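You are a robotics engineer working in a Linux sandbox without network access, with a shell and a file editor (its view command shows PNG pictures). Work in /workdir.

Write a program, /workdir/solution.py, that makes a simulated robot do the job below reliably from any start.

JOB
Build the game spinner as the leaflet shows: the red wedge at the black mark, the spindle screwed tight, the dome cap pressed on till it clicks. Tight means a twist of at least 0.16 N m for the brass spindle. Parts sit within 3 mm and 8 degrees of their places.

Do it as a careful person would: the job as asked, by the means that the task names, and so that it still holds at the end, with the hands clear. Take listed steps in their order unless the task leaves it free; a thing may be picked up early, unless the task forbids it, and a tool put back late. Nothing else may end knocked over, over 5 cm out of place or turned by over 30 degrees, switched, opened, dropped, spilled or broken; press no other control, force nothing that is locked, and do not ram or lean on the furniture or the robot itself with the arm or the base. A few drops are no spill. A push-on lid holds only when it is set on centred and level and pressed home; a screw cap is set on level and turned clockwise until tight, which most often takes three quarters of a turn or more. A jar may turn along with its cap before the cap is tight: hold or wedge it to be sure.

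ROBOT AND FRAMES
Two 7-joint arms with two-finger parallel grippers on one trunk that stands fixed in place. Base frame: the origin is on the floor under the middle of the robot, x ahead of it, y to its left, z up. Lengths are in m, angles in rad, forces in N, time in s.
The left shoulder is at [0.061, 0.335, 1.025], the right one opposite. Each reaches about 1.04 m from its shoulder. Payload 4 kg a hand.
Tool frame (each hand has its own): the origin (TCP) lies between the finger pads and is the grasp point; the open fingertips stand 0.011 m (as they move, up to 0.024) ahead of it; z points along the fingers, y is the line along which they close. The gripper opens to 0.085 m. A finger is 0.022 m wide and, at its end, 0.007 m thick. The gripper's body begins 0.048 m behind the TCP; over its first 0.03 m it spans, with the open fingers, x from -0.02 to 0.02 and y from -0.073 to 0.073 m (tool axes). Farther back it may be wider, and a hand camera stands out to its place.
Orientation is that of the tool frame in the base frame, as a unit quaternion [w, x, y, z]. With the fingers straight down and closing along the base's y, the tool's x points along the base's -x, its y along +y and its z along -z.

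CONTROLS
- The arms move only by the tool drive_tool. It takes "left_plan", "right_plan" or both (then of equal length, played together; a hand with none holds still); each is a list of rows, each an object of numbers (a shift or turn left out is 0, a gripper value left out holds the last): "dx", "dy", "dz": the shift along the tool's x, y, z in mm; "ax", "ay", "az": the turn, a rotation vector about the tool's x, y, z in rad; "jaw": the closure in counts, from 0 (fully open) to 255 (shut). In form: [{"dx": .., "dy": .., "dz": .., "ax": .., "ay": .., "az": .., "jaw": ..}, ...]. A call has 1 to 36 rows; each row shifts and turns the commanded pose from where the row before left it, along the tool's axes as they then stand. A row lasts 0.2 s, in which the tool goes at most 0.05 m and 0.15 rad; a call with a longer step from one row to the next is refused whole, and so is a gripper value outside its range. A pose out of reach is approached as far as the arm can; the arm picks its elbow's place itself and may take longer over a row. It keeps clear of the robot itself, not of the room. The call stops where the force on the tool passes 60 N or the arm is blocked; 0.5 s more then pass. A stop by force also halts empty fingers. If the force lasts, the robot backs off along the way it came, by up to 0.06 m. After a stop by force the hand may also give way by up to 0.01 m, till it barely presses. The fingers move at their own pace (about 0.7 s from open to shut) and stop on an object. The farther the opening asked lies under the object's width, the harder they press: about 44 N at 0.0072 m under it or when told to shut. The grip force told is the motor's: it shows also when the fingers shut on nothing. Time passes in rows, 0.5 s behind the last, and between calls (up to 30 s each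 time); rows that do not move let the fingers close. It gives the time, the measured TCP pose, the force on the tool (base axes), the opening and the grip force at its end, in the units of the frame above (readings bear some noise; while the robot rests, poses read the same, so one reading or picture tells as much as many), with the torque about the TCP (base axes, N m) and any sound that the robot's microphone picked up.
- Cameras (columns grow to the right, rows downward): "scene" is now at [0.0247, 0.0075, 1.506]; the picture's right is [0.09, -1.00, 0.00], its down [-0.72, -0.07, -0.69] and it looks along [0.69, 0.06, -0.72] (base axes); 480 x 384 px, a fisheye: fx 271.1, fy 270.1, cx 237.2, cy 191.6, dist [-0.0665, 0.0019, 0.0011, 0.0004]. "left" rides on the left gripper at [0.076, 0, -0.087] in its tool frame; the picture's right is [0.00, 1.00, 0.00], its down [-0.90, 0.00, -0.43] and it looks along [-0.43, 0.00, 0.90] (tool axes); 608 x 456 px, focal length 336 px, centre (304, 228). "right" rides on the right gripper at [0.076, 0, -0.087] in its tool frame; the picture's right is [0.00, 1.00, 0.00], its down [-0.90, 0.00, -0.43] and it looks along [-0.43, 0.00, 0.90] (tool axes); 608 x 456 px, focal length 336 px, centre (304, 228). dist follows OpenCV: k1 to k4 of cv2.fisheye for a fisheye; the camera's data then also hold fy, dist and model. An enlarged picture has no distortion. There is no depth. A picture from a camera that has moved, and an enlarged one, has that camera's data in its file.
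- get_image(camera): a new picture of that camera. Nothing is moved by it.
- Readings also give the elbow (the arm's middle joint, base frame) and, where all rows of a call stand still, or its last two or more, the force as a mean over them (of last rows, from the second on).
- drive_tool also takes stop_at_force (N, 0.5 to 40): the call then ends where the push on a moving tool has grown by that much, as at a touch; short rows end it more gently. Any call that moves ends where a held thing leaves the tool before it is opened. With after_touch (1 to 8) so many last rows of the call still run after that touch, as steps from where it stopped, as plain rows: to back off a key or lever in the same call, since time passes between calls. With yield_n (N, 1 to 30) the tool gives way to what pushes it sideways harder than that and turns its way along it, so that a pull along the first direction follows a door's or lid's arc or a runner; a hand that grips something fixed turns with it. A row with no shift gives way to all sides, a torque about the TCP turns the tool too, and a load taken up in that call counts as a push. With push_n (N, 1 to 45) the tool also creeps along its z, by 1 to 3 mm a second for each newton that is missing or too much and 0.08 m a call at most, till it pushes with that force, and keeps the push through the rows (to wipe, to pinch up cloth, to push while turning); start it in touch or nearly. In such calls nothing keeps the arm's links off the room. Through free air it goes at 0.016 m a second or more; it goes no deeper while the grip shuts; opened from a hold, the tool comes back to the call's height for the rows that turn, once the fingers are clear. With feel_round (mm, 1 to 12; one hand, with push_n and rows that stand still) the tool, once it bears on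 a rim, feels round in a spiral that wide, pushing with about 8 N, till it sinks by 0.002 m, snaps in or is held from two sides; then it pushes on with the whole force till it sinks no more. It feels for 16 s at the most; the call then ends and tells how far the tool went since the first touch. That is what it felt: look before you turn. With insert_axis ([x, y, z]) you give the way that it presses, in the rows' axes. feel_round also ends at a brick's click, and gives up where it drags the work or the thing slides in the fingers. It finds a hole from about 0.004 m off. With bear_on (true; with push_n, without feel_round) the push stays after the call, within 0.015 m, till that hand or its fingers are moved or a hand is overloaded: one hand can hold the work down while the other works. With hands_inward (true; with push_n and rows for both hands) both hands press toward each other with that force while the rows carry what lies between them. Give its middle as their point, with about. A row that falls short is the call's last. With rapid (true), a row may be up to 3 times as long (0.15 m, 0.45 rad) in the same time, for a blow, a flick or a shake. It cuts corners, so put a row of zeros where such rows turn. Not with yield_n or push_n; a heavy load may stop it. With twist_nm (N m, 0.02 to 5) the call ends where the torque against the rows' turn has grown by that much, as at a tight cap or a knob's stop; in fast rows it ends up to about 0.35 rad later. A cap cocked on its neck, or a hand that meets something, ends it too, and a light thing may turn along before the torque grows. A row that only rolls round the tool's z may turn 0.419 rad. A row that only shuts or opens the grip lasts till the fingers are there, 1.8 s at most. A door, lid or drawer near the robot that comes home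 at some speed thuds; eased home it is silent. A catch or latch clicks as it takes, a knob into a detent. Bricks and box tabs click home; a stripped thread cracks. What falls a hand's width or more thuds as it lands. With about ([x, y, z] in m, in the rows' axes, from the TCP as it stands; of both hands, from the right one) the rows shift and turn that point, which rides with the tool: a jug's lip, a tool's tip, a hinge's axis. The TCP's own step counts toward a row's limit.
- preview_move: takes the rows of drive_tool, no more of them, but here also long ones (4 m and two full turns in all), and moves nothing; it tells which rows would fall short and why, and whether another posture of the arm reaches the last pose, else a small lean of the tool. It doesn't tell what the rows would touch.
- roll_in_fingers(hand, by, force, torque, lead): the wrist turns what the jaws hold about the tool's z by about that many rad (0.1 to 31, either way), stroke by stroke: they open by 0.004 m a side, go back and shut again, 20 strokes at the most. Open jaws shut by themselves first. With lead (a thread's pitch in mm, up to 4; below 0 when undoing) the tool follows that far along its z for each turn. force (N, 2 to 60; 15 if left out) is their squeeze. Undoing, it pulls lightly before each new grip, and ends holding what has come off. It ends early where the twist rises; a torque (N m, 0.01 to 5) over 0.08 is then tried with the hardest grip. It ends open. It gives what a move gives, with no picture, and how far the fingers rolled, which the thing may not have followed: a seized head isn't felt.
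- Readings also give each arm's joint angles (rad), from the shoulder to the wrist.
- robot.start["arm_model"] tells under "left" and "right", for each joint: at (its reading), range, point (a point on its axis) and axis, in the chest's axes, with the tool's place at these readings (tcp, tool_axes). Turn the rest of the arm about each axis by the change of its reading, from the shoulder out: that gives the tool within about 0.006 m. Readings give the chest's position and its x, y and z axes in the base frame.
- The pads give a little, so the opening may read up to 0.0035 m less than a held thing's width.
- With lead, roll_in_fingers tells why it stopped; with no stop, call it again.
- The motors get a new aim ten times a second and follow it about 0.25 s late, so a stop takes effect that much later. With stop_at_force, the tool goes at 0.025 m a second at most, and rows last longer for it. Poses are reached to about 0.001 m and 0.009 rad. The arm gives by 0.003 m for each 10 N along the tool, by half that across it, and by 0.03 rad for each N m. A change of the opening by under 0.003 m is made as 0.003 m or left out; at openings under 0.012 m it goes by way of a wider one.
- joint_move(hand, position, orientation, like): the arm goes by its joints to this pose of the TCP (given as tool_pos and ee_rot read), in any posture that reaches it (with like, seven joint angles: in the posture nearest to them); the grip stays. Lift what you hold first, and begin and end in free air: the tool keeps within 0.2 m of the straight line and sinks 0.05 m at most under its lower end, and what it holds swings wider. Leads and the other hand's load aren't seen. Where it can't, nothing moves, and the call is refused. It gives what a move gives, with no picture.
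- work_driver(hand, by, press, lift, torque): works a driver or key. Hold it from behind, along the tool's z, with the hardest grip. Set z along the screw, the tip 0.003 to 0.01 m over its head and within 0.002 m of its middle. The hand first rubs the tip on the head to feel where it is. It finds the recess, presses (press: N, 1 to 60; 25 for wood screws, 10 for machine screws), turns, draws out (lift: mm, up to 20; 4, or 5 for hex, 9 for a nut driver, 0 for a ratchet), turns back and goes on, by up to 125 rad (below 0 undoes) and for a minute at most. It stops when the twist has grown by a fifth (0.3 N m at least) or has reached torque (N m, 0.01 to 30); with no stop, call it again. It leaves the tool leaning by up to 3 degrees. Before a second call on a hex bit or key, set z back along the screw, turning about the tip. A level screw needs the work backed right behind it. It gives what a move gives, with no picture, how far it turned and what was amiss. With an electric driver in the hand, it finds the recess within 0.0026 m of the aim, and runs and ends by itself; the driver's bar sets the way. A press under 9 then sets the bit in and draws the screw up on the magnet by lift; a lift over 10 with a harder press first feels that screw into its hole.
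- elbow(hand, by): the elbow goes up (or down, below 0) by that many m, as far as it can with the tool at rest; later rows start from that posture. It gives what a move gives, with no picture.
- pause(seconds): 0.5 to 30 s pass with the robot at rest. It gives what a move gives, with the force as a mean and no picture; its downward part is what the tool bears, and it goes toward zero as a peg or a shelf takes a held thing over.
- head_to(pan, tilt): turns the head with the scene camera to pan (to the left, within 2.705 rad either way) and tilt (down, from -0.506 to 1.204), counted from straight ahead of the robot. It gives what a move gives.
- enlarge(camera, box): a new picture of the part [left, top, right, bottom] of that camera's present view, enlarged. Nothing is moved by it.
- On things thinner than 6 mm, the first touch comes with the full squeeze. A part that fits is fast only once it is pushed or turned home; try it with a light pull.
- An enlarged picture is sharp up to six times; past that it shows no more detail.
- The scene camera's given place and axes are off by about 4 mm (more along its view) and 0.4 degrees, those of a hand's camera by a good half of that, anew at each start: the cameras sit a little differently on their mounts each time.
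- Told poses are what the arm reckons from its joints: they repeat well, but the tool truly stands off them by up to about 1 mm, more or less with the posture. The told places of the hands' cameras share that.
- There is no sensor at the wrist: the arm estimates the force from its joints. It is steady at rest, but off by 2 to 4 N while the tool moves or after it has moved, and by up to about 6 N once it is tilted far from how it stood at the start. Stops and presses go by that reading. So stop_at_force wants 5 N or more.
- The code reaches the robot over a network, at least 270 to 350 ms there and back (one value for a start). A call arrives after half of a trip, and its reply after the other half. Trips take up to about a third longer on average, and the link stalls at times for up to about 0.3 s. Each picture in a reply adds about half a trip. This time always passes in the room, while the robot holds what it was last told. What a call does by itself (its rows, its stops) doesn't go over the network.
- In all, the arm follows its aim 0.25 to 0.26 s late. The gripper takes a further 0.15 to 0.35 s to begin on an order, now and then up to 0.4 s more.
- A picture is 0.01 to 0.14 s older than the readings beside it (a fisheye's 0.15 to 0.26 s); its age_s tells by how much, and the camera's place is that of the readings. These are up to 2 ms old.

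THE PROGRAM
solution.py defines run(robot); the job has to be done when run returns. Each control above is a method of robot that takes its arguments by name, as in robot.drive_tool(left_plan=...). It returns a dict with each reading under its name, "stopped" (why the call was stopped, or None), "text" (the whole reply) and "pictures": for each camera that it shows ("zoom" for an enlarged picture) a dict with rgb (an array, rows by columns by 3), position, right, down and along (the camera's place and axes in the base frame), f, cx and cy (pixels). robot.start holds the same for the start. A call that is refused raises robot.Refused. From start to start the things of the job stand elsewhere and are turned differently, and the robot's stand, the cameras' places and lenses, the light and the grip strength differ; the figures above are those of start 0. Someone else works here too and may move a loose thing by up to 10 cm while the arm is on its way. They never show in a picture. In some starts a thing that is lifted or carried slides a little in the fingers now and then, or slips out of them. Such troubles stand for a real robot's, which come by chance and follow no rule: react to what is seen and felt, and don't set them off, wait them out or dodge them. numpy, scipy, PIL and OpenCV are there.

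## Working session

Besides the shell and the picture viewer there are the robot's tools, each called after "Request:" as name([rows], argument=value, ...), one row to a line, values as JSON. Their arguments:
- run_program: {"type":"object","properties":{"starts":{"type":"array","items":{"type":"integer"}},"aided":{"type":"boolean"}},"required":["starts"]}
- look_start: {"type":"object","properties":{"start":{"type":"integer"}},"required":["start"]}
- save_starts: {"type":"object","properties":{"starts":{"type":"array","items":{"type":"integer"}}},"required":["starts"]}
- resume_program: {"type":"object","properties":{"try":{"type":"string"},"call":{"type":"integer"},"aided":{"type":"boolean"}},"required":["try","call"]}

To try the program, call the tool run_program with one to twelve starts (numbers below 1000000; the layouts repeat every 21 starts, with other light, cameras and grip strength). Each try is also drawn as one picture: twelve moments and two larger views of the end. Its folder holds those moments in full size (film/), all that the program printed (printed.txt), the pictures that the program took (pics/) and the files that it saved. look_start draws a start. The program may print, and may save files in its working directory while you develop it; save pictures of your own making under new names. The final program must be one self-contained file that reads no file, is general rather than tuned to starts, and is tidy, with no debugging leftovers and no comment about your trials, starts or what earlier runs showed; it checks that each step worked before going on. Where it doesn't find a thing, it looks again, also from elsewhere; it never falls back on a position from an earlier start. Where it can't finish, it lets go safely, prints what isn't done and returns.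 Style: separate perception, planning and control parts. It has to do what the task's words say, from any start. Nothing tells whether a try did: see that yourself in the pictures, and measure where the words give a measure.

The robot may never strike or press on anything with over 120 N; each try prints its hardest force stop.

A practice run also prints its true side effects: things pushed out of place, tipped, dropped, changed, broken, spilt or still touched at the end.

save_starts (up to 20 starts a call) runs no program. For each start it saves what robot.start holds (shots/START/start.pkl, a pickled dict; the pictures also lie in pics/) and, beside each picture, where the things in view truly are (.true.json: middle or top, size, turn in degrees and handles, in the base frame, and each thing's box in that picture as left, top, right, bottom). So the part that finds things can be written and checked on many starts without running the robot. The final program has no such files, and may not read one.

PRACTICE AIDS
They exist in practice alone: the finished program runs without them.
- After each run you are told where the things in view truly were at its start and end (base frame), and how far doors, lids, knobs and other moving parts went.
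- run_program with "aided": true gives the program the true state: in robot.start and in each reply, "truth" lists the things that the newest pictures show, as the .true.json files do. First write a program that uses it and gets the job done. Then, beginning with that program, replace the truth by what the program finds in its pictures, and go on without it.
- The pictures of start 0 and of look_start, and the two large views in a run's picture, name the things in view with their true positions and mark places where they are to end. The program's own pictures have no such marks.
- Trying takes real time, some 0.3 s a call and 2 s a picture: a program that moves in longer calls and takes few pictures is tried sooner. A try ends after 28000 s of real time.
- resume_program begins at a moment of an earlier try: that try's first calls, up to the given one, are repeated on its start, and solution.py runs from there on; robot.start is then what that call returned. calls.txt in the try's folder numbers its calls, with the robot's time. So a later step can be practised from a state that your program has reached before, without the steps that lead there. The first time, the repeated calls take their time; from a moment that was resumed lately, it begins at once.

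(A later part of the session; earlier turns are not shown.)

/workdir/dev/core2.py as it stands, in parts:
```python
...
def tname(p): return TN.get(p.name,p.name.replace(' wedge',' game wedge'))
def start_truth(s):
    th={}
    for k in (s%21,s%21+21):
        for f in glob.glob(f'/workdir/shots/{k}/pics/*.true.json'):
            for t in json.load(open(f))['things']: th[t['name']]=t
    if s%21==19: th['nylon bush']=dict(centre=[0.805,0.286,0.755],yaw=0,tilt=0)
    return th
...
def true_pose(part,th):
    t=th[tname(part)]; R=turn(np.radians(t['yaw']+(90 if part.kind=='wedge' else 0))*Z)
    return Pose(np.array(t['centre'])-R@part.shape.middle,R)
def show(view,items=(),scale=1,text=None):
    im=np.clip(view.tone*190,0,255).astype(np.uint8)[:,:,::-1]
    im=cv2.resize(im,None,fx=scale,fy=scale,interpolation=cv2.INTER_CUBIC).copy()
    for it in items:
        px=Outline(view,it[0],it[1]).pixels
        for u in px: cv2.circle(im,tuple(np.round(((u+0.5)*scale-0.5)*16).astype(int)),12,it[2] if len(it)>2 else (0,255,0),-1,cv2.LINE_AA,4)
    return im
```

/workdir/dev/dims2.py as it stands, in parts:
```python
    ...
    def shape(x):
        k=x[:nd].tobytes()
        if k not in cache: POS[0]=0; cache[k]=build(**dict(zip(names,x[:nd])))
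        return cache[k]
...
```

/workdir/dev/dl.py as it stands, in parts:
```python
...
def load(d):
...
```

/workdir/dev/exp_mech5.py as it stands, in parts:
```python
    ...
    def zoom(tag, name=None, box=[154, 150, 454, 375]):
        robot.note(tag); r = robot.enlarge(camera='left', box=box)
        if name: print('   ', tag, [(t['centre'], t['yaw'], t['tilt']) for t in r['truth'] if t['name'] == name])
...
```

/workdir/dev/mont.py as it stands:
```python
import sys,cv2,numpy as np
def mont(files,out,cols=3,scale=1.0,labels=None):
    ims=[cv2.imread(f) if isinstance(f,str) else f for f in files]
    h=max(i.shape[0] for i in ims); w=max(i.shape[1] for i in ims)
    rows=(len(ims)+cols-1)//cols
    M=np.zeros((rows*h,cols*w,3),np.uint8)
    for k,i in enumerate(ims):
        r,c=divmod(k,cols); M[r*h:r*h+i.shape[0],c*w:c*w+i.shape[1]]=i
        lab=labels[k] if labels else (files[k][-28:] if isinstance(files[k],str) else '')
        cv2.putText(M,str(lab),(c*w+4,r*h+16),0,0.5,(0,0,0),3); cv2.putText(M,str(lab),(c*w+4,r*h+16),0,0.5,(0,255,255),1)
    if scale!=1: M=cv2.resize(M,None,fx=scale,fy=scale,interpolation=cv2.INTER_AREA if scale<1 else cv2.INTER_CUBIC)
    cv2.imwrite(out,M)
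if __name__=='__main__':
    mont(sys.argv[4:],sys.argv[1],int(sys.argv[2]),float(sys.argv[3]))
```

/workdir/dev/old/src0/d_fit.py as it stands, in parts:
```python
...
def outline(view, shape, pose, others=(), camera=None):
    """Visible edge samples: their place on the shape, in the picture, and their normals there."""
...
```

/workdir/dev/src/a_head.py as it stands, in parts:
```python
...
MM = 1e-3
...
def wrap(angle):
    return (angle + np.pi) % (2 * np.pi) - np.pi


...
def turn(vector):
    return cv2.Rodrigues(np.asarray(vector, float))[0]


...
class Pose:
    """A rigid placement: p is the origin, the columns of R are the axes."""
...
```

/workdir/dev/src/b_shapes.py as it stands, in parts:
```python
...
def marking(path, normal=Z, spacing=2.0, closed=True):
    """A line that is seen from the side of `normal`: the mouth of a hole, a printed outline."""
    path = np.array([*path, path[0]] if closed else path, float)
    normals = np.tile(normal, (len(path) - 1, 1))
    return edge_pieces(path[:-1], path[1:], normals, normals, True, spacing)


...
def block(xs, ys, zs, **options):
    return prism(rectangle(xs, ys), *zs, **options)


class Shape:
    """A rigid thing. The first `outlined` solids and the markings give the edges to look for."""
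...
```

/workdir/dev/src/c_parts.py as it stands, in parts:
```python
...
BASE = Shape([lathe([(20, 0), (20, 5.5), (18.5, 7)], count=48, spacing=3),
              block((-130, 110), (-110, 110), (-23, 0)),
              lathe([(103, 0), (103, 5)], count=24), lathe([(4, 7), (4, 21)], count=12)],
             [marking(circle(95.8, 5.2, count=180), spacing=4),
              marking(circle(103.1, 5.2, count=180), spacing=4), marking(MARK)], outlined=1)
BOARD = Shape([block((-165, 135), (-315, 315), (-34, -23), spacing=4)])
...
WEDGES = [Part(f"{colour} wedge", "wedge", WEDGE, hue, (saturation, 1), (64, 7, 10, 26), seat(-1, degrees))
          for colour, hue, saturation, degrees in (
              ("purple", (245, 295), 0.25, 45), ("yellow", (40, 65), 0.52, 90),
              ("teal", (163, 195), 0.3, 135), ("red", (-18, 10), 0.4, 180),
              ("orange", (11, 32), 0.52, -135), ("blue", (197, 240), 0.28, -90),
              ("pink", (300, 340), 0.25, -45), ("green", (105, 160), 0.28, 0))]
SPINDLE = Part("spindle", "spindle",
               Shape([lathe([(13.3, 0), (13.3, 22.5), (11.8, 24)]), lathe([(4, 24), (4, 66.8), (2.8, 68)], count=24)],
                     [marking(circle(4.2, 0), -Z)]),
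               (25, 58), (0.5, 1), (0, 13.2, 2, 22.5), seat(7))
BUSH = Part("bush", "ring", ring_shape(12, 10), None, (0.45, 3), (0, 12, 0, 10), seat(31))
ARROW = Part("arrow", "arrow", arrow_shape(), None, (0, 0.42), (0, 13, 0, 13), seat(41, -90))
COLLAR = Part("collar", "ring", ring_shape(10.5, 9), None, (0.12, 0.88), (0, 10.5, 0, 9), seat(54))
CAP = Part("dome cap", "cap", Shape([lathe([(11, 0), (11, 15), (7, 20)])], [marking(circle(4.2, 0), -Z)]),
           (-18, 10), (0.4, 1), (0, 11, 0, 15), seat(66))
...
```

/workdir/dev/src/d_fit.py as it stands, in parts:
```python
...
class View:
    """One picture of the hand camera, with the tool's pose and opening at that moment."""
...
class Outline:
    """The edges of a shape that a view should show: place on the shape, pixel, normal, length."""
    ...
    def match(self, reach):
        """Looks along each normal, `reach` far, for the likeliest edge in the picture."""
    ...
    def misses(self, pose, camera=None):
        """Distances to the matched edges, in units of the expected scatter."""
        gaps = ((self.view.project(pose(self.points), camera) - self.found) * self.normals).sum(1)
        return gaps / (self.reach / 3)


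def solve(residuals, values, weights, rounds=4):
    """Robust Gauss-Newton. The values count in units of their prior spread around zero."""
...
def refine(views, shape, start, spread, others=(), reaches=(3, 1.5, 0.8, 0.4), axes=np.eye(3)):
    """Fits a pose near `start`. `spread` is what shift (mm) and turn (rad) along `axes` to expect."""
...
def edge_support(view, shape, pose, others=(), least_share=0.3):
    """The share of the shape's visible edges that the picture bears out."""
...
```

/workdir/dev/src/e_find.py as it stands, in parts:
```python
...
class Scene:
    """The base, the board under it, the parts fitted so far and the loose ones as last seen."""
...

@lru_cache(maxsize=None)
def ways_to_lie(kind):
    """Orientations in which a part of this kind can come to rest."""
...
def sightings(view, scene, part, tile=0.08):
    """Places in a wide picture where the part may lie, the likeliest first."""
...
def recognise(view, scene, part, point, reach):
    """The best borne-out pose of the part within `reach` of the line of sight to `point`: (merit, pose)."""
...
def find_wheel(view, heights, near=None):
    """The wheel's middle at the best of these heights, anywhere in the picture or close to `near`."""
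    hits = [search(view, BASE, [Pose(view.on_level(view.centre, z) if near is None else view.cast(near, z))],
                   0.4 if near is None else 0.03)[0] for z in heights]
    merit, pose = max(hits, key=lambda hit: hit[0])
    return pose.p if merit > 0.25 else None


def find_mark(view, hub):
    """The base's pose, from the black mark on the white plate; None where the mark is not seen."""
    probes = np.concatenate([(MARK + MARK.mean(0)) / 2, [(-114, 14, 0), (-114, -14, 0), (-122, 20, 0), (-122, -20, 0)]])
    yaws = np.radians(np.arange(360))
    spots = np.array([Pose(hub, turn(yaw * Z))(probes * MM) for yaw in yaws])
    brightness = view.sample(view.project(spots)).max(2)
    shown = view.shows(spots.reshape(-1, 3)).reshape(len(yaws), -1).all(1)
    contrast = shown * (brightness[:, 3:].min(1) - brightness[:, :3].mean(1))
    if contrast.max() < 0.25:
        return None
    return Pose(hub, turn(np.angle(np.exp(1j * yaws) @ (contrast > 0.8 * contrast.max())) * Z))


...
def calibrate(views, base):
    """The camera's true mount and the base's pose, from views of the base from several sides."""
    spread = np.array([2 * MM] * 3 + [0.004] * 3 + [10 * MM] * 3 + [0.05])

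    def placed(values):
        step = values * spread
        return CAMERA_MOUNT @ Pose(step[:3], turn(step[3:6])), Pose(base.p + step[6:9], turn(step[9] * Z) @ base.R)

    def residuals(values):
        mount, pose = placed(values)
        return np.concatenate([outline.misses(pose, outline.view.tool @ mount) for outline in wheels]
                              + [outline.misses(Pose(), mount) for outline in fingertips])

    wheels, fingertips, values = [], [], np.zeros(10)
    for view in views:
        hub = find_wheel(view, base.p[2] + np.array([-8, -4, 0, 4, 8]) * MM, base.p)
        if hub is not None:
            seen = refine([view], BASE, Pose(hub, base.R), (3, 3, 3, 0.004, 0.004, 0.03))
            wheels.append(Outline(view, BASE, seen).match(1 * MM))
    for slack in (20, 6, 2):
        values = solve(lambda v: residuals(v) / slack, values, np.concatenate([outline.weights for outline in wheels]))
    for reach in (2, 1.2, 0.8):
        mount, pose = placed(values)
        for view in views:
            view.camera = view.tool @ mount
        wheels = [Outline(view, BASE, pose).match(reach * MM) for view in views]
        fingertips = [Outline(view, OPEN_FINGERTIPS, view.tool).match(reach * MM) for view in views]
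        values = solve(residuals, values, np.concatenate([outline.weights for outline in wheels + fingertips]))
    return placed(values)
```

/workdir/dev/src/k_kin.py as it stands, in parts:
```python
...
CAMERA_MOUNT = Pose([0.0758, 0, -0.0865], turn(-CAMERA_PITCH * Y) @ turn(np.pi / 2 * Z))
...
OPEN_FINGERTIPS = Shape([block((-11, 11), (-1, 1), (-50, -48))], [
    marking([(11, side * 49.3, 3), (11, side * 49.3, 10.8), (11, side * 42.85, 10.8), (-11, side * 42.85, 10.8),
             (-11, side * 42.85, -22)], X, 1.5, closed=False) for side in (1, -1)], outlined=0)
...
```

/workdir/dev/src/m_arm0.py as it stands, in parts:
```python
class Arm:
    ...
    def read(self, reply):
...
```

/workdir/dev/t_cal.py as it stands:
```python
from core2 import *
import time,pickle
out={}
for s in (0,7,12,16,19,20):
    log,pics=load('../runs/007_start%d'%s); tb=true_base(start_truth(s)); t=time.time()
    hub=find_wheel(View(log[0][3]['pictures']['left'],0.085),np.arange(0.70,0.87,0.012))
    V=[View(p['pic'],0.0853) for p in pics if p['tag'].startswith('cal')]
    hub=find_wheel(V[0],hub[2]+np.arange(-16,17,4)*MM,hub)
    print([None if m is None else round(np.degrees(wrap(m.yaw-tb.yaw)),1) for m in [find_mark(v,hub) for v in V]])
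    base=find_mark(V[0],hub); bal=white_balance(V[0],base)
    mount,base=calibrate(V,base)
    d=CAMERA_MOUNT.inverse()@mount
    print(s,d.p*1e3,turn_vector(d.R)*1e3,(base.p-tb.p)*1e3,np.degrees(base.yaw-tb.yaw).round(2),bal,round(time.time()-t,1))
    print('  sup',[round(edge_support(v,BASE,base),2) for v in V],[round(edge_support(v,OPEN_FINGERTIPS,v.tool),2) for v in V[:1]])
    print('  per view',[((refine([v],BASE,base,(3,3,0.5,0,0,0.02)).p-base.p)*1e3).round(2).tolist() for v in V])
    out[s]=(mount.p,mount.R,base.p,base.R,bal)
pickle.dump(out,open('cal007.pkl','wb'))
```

View /workdir/dev/m.png

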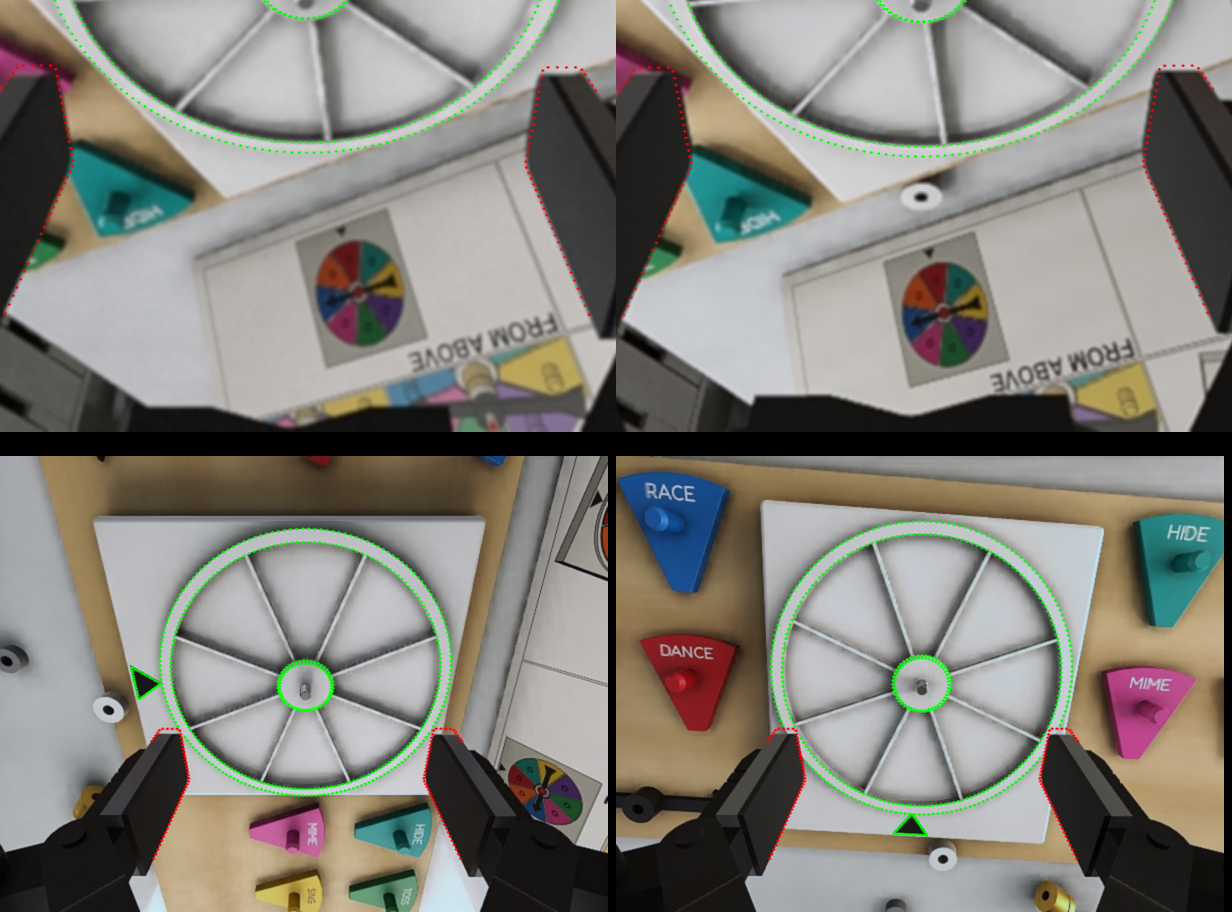

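```bash
cd /workdir/dev; cat > t_cal3.py <<'EOF'
from core2 import *
import pickle
import core2
C=pickle.load(open('cal007.pkl','rb'))
def tips(d):
    xf,xb,yi,yo,tip=d
    return Shape([block((-11, 11), (-1, 1), (-50, -48))], [marking([(xf, side * yo, tip-7.8), (xf, side * yo, tip), (xf, side * yi, tip), (xb, side * yi, tip),(xb, side * yi, -22)], X, 1.5, closed=False) for side in (1, -1)], outlined=0)
M={}
for s in C:
    log,pics=load('../runs/007_start%d'%s); c=C[s]
    V=[View(p['pic'],0.0853,Pose(c[0],c[1]),c[4]) for p in pics[1:]]
    base=Pose(c[2],c[3]); m0=Pose(c[0],c[1])
    W=[Outline(v,BASE,base).match(1.2*MM) for v in V]; W=[w for w in W if len(w)>20]
    for zs in (3,0.01):
        sp=np.array([2*MM]*3+[.004]*3+[2*MM,2*MM,zs*MM,.02]); b0=Pose([*base.p[:2],0.784],base.R)
        def pl(x):
            t=x*sp; return CAMERA_MOUNT@Pose(t[:3],turn(t[3:6])),Pose(b0.p+t[6:9],turn(t[9]*Z)@b0.R)
        x=np.zeros(10)
        for slack in (20,6,2,1,1):
            x=solve(lambda x:np.concatenate([w.misses(pl(x)[1],w.view.tool@pl(x)[0]) for w in W])/slack,x,np.concatenate([w.weights for w in W]))
        print(s,zs,(x*sp*1e3).round(2))
    M[s]=(pl(x)[0],V)
# measure the finger edges under the z-fixed mounts
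for s,(m,V) in M.items():
    for v in V: v.camera=v.tool@m
    d=np.array([10,-11,42.85,49.3,10.8]); 
    for reach in (2,1.2,.8):
        sh=tips(d); core2.OPEN_FINGERTIPS=sh
        O=[Outline(v,sh,v.tool).match(reach*MM) for v in V]
        seg=[]
        for o in O:
            P=o.points*1e3; seg.append(np.column_stack([(P[:,0]-d[1])/(d[0]-d[1]),np.sign(P[:,1]),(np.abs(P[:,1])-d[2])/(d[3]-d[2]),P[:,2]-d[4]]))
        def res(e):
            e=d+e*[2,1e-3,2,2,2]; out=[]
            for o,g in zip(O,seg):
                o.points=np.column_stack([e[1]+g[:,0]*(e[0]-e[1]),g[:,1]*(e[2]+g[:,2]*(e[3]-e[2])),e[4]+g[:,3]])*MM
                out.append(o.misses(Pose(),m))
            return np.concatenate(out)
        d=d+solve(res,np.zeros(5),np.concatenate([o.weights for o in O]))*[2,1e-3,2,2,2]
    print(s,d)
EOF
python3 t_cal3.py; python3 - <<'EOF'
import glob,cv2
from mont import mont
f=sorted(glob.glob('/workdir/runs/008_start0/pics/*zoom.png'))[-4:]
mont(f[:1]+f[2:3],'/workdir/dev/m.png',2,1.3)
EOF
```

```text
0 3 [ 1.4   0.37 -2.24 -4.04  1.79  1.59  0.   -0.01 -1.14 -6.09]
0 0.01 [ 1.45  0.98 -3.27 -3.47  1.67  1.05 -0.07  0.01 -0.   -5.64]
7 3 [-1.3   1.34  2.79 -1.15  1.37 -3.61  0.02 -0.01 -0.25  4.55]
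7 0.01 [-1.3   1.48  2.56 -1.02  1.39 -3.69  0.01 -0.01 -0.    4.57]
12 3 [ 0.47  0.06 -0.4   2.85 -4.14 -1.98  0.03  0.02 -0.27  1.7 ]
12 0.01 [ 0.47  0.2  -0.65  2.96 -4.14 -2.2   0.01  0.03 -0.    1.92]
16 3 [-1.55 -0.79  1.   -2.72 -1.36 -2.3   0.01 -0.01 -0.28 -1.15]
16 0.01 [-1.54 -0.63  0.74 -2.57 -1.38 -2.45 -0.01 -0.01 -0.   -1.07]
19 3 [ 1.8   0.9  -2.52  2.19 -1.52  5.45 -0.04  0.   -2.24 -3.08]
19 0.01 [ 2.    2.05 -4.53  3.2  -1.89  3.57 -0.22  0.06 -0.   -0.41]
20 3 [-2.51  0.86 -1.49  0.04 -4.32 -0.   -0.   -0.   -0.34  0.69]
20 0.01 [-2.5   1.03 -1.8   0.18 -4.34 -0.27 -0.02  0.   -0.    1.06]
0 [  8.555 -11.     42.873  51.09   10.548]
7 [  8.675 -11.     42.76   51.167  10.923]
12 [  8.522 -11.     42.815  51.081  10.436]
16 [  8.686 -11.     42.767  51.046  11.021]
19 [  8.819 -11.     42.851  50.901  10.278]
20 [  8.712 -11.     42.985  51.142  10.598]
```

View /workdir/dev/m.png

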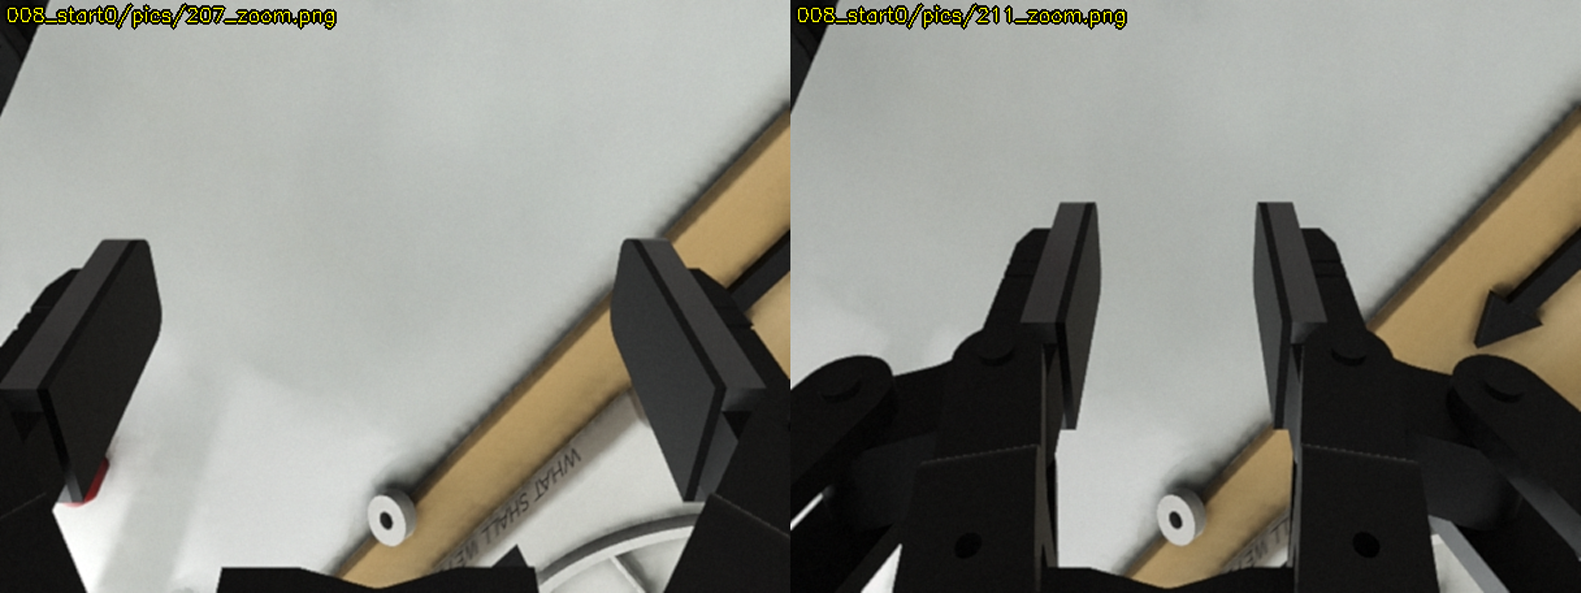

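```bash
cd /workdir/dev; python3 - <<'EOF'
s=open('src/k_kin.py').read()
a=s.index('OPEN_FINGERTIPS'); b=s.index('@lru_cache(maxsize=None)\ndef hand_shape')
s=s[:a]+'''OPEN_FINGERTIPS = Shape([block((-20, 20), (-73, 73), (-78, -48))], [
    marking(np.array(line) * [1, side, 1], X, 1.0, closed=False) for side in (1, -1) for line in (
        [(8.66, 44.2, 10.6), (8.66, 49.5, 10.6)], [(6, 42.84, 10.6), (-6, 42.84, 10.6)],
        [(-11, 42.84, 4), (-11, 42.84, -22)])], outlined=0)


'''+s[b:]
open('src/k_kin.py','w').write(s)
s=open('src/e_find.py').read()
s=s.replace('''    for reach in (2, 1.2, 0.8):
        mount, pose = placed(values)''','''    for reach in (3, 2, 1.2, 0.8):
        mount, pose = placed(values)''')
s=s.replace('''        wheels = [Outline(view, BASE, pose).match(reach * MM) for view in views]
        fingertips = [Outline(view, OPEN_FINGERTIPS, view.tool).match(reach * MM) for view in views]
        values = solve(residuals, values, np.concatenate([outline.weights for outline in wheels + fingertips]))
''','''        wheels = [Outline(view, BASE, pose).match(reach * MM) for view in views]
        fingertips = [Outline(view, OPEN_FINGERTIPS, view.tool).match(reach * MM) for view in views]
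        values = solve(residuals, values, np.concatenate([outline.weights for outline in wheels]
                                                         + [8 * outline.weights for outline in fingertips]))
''')
s=s.replace('spread = np.array([2 * MM] * 3 + [0.004] * 3','spread = np.array([3 * MM] * 3 + [0.005] * 3')
s=s.replace("[(-114, 14, 0), (-114, -14, 0), (-122, 20, 0), (-122, -20, 0)]","[(-112, 14, 0), (-112, -14, 0), (-119, 20, 0), (-119, -20, 0)]")
open('src/e_find.py','w').write(s)
s=open('t_cal.py').read()
s=s.replace("print([None if m is None else round(np.degrees(wrap(m.yaw-tb.yaw)),1) for m in [find_mark(v,hub) for v in V]])","print([None if m is None else round(float(np.degrees(wrap(m.yaw-tb.yaw))),1) for m in [find_mark(v,find_wheel(v,hub[2]+np.arange(-16,17,4)*MM,hub)) for v in V]])")
open('t_cal.py','w').write(s)
EOF
python3 t_cal.py
```

```text
[0.5, 0.0, 0.5, 0.0, 0.5]
0 [ 1.482  0.795 -2.949] [-3.675  1.585 -0.611] [-0.406  0.313 -0.365] 0.12 [0.993 0.986 1.022] 3.1
  sup [0.9, 0.91, 0.92, 0.96, 0.92] [0.98]
  per view [[-0.14, -0.05, -0.21], [-0.02, 0.01, -0.11], [-0.01, -0.15, -0.07], [0.11, -0.04, -0.19], [0.08, 0.14, -0.14]]
[0.0, -1.0, 0.0, -0.5, -1.0]
7 [-1.006  1.466  2.125] [-1.724  0.121 -1.445] [-0.453 -0.595  0.454] -0.61 [0.871 1.001 1.174] 3.1
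  sup [0.92, 0.94, 0.95, 0.96, 0.95] [0.96]
  per view [[-0.18, 0.02, -0.03], [0.05, -0.02, -0.12], [0.03, -0.02, -0.26], [-0.05, 0.05, -0.14], [0.1, -0.04, 0.1]]
[0.0, 0.5, -0.5, 0.0, 0.0]
12 [ 0.328 -0.101 -0.639] [ 1.762 -3.608 -0.184] [-0.236 -0.391  0.017] 0.02 [1.012 0.982 1.007] 3.0
  sup [0.86, 0.92, 0.9, 0.95, 0.92] [0.96]
  per view [[-0.05, 0.08, -0.01], [-0.07, -0.09, -0.05], [0.05, 0.04, -0.0], [-0.11, -0.0, -0.01], [0.08, -0.01, 0.28]]
[0.0, 0.0, 0.0, -1.0, -0.5]
16 [-1.392 -0.576  0.24 ] [-3.121 -1.969 -2.639] [0.239 0.319 0.52 ] 0.1 [0.989 0.991 1.021] 3.3
  sup [0.9, 0.87, 0.93, 0.92, 0.92] [0.92]
  per view [[-0.16, -0.05, -0.18], [0.12, -0.13, -0.14], [0.03, 0.01, -0.04], [0.09, 0.01, -0.05], [-0.01, 0.08, -0.2]]
[0.0, 0.5, 1.0, 0.5, 0.5]
19 [ 1.732  1.933 -4.002] [ 3.854 -1.301  6.805] [-0.265 -0.383 -0.735] 0.05 [0.95  0.998 1.059] 3.1
  sup [0.89, 0.9, 0.92, 0.93, 0.9] [0.95]
  per view [[-0.12, 0.02, -0.51], [0.36, -0.05, -0.37], [-0.04, -0.0, -0.42], [0.07, 0.11, -0.21], [0.03, -0.19, -0.13]]
[-0.5, -0.5, -0.5, -0.5, -1.5]
20 [-2.636  1.247 -1.513] [ 1.46  -3.873  0.604] [ 0.062  0.878 -0.33 ] -0.37 [1.087 0.982 0.942] 3.5
  sup [0.88, 0.91, 0.92, 0.95, 0.92] [0.98]
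  per view [[-0.02, 0.02, -0.14], [0.03, -0.07, -0.01], [0.03, 0.07, 0.2], [-0.08, 0.06, -0.07], [0.04, -0.05, 0.03]]
```

```bash
cd /workdir/dev; cat > t_spot.py <<'EOF'
from core2 import *
import pickle,time
C=pickle.load(open('cal007.pkl','rb'))
for s in C:
    log,pics=load('../runs/007_start%d'%s); c=C[s]; th=start_truth(s)
    V={p['tag']:View(p['pic'],0.0853,Pose(c[0],c[1]),c[4]) for p in pics}
    scene=Scene(Pose(c[2],c[3])); out=[]; T=time.time()
    scene.board=refine([V['board']],BOARD,scene.base,(5,5,0,0,0,0.03),[(BASE,scene.base)],(6,3,1.5))
    print(s,'board',(scene.board.p-scene.base.p)*1e3, round(edge_support(V['board'],BOARD,scene.board,[(BASE,scene.base)]),2))
    for part in WEDGES+[ARROW,SPINDLE,CAP,BUSH,COLLAR]:
        tc=np.array(th[tname(part)]['centre']); o=part.name[:6]
        for tag in ('board','front','back'):
            v=V[tag]; t=time.time(); S=sightings(v,scene,part); t=time.time()-t
            rank=[i for i,p in enumerate(S) if np.linalg.norm(p-tc)<0.02]
            o+=' %s:%s/%d(%.1fs)'%(tag[0:2],rank[0] if rank else '-',len(S),t)
            if rank:
                m,pose=recognise(v,scene,part,S[rank[0]],0.01)
                if pose is not None:
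                    o+=' m%.2f e%s tilt %d/%d'%(m,((pose(part.shape.middle)-tc)*1e3).round(0).astype(int).tolist(),np.degrees(pose.tilt),th[tname(part)]['tilt']); scene.loose[part]=pose
                break
        if part.kind!='wedge' or ' m' not in o or m<0.7 or rank[0]: print('  ',o)
    print('  total',round(time.time()-T))
EOF
python3 t_spot.py
```

```text
0 board [ 0.436 -0.158  0.   ] 0.94
   purple bo:-/0(0.4s) fr:-/0(0.0s) ba:0/1(0.4s) m0.44 e[20, 5, 0] tilt 0/0
   teal w bo:0/2(0.7s) m0.31 e[1, 15, 0] tilt 0/0
   orange bo:0/3(1.0s) m0.42 e[0, 11, 0] tilt 0/0
   pink w bo:0/1(1.3s) m0.68 e[0, -1, 0] tilt 0/0
   arrow bo:0/5(7.0s) m0.85 e[-1, 1, 0] tilt 0/0
   spindl bo:0/3(2.9s) m0.68 e[0, 0, 0] tilt 0/0
   dome c bo:-/3(0.5s) fr:0/1(0.4s) m0.62 e[0, 0, 0] tilt 0/0
   bush bo:0/53(8.4s) m0.88 e[0, 1, 0] tilt 46/44
   collar bo:1/47(5.4s) m0.76 e[0, 1, 3] tilt 15/0
  total 36
7 board [ 1.034 -0.363  0.   ] 0.93
   purple bo:-/0(0.3s) fr:-/0(0.0s) ba:0/1(1.0s) m0.69 e[20, 10, 1] tilt 0/0
   teal w bo:0/2(1.4s) m0.40 e[10, 13, 1] tilt 0/0
   orange bo:-/3(1.0s) fr:-/0(0.0s) ba:-/0(1.1s)
   arrow bo:0/7(9.2s) m0.92 e[1, 1, 1] tilt 0/0
   spindl bo:0/3(3.6s) m0.83 e[0, 0, 0] tilt 88/90
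   dome c bo:-/3(0.8s) fr:0/1(0.2s) m0.78 e[0, 0, 0] tilt 0/0
   bush bo:0/49(7.8s) m1.00 e[0, 0, 0] tilt 0/0
   collar bo:0/42(6.0s) m0.90 e[1, 0, 1] tilt 0/0
  total 43
12 board [ 1.013 -0.053  0.   ] 0.92
   purple bo:-/0(0.3s) fr:-/0(0.0s) ba:1/2(0.7s) m0.51 e[17, 9, 1] tilt 8/0
   teal w bo:1/3(1.3s) m0.34 e[9, 13, 0] tilt 0/0
   orange bo:0/3(1.0s) m0.42 e[4, 12, 0] tilt 0/0
   pink w bo:0/1(0.6s) m0.68 e[0, -1, 0] tilt 0/0
   arrow bo:0/8(11.1s) m0.85 e[1, 1, 0] tilt 0/0
   spindl bo:0/2(2.3s) m0.62 e[-1, 0, -1] tilt 91/90
   dome c bo:-/2(0.3s) fr:0/1(0.2s) m0.57 e[0, 0, 0] tilt 0/0
   bush bo:35/51(8.0s) m0.77 e[-3, 13, -1] tilt 53/39
   collar bo:0/47(6.0s) m0.91 e[0, 0, 1] tilt 0/0
  total 40
16 board [ 1.047 -0.493  0.   ] 0.93
   purple bo:-/0(0.3s) fr:-/0(0.0s) ba:0/1(0.7s) m0.37 e[19, 7, 1] tilt 0/0
   teal w bo:0/4(1.2s) m0.37 e[8, 13, 1] tilt 0/0
   orange bo:0/2(1.2s) m0.38 e[1, 10, 1] tilt 0/0
   pink w bo:0/3(1.2s) m0.69 e[1, -1, 1] tilt 0/0
   arrow bo:0/13(14.5s) m0.90 e[0, 1, 1] tilt 0/0
   spindl bo:0/5(4.1s) m0.83 e[1, 0, -2] tilt 87/88
   dome c bo:-/4(0.5s) fr:0/1(0.2s) m0.90 e[0, 0, -1] tilt 3/0
   bush bo:0/47(7.6s) m0.90 e[1, 0, 1] tilt 0/0
   collar bo:-/54(6.6s) fr:-/38(5.6s) ba:-/25(6.0s)
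  total 58
19 board [0.627 1.259 0.   ] 0.92
   purple bo:-/0(0.3s) fr:-/0(0.0s) ba:0/2(0.7s) m0.55 e[15, 8, 2] tilt 12/0
   teal w bo:1/3(1.0s) m0.45 e[4, 13, -2] tilt 16/0
   orange bo:0/3(1.0s) m0.42 e[1, 9, 0] tilt 0/0
   pink w bo:0/1(0.7s) m0.69 e[0, -1, -1] tilt 0/0
   arrow bo:0/8(8.3s) m0.89 e[0, 0, 0] tilt 0/0
   spindl bo:0/4(2.8s) m0.83 e[0, -1, -1] tilt 98/90
   dome c bo:0/3(0.7s) m0.80 e[-1, -1, -1] tilt 0/0
   bush bo:2/46(8.0s) m0.76 e[0, -1, -1] tilt 0/0
   collar bo:2/45(5.6s) m0.98 e[-1, 0, 0] tilt 0/0
  total 39
20 board [ 0.119 -0.37   0.   ] 0.86
   purple bo:-/0(0.6s) fr:-/0(0.0s) ba:-/0(0.7s)
   teal w bo:0/4(1.1s) m0.35 e[9, 15, 0] tilt 0/0
   orange bo:0/3(0.9s) m0.48 e[0, 12, 0] tilt 5/0
   pink w bo:0/2(1.0s) m0.66 e[0, 0, 0] tilt 0/0
   arrow bo:0/11(9.2s) m0.86 e[0, 1, 0] tilt 0/0
   spindl bo:0/2(2.7s) m0.76 e[1, -1, -10] tilt 90/90
   dome c bo:0/4(0.8s) m0.80 e[0, 0, 0] tilt 0/0
   bush bo:0/47(7.7s) m0.82 e[-1, 1, 3] tilt 14/0
   collar bo:-/43(5.3s) fr:0/44(5.9s) m0.72 e[-1, 0, 0] tilt 0/0
  total 44
```

```bash
cd /workdir/dev; cat > t_v.py <<'EOF'
from core2 import *
import pickle
C=pickle.load(open('cal007.pkl','rb')); ims=[]
for s,tag in ((7,'board'),(7,'back'),(7,'front'),(16,'board'),(16,'front'),(12,'back')):
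    log,pics=load('../runs/007_start%d'%s); c=C[s]; th=start_truth(s)
    v=[View(p['pic'],0.0853,Pose(c[0],c[1]),c[4]) for p in pics if p['tag']==tag][0]
    ims.append(show(v,[(p.shape,true_pose(p,th)) for p in WEDGES if s==7]))
mont(ims,'m.png',3)
EOF
python3 t_v.py
```

```text
(no output)
```

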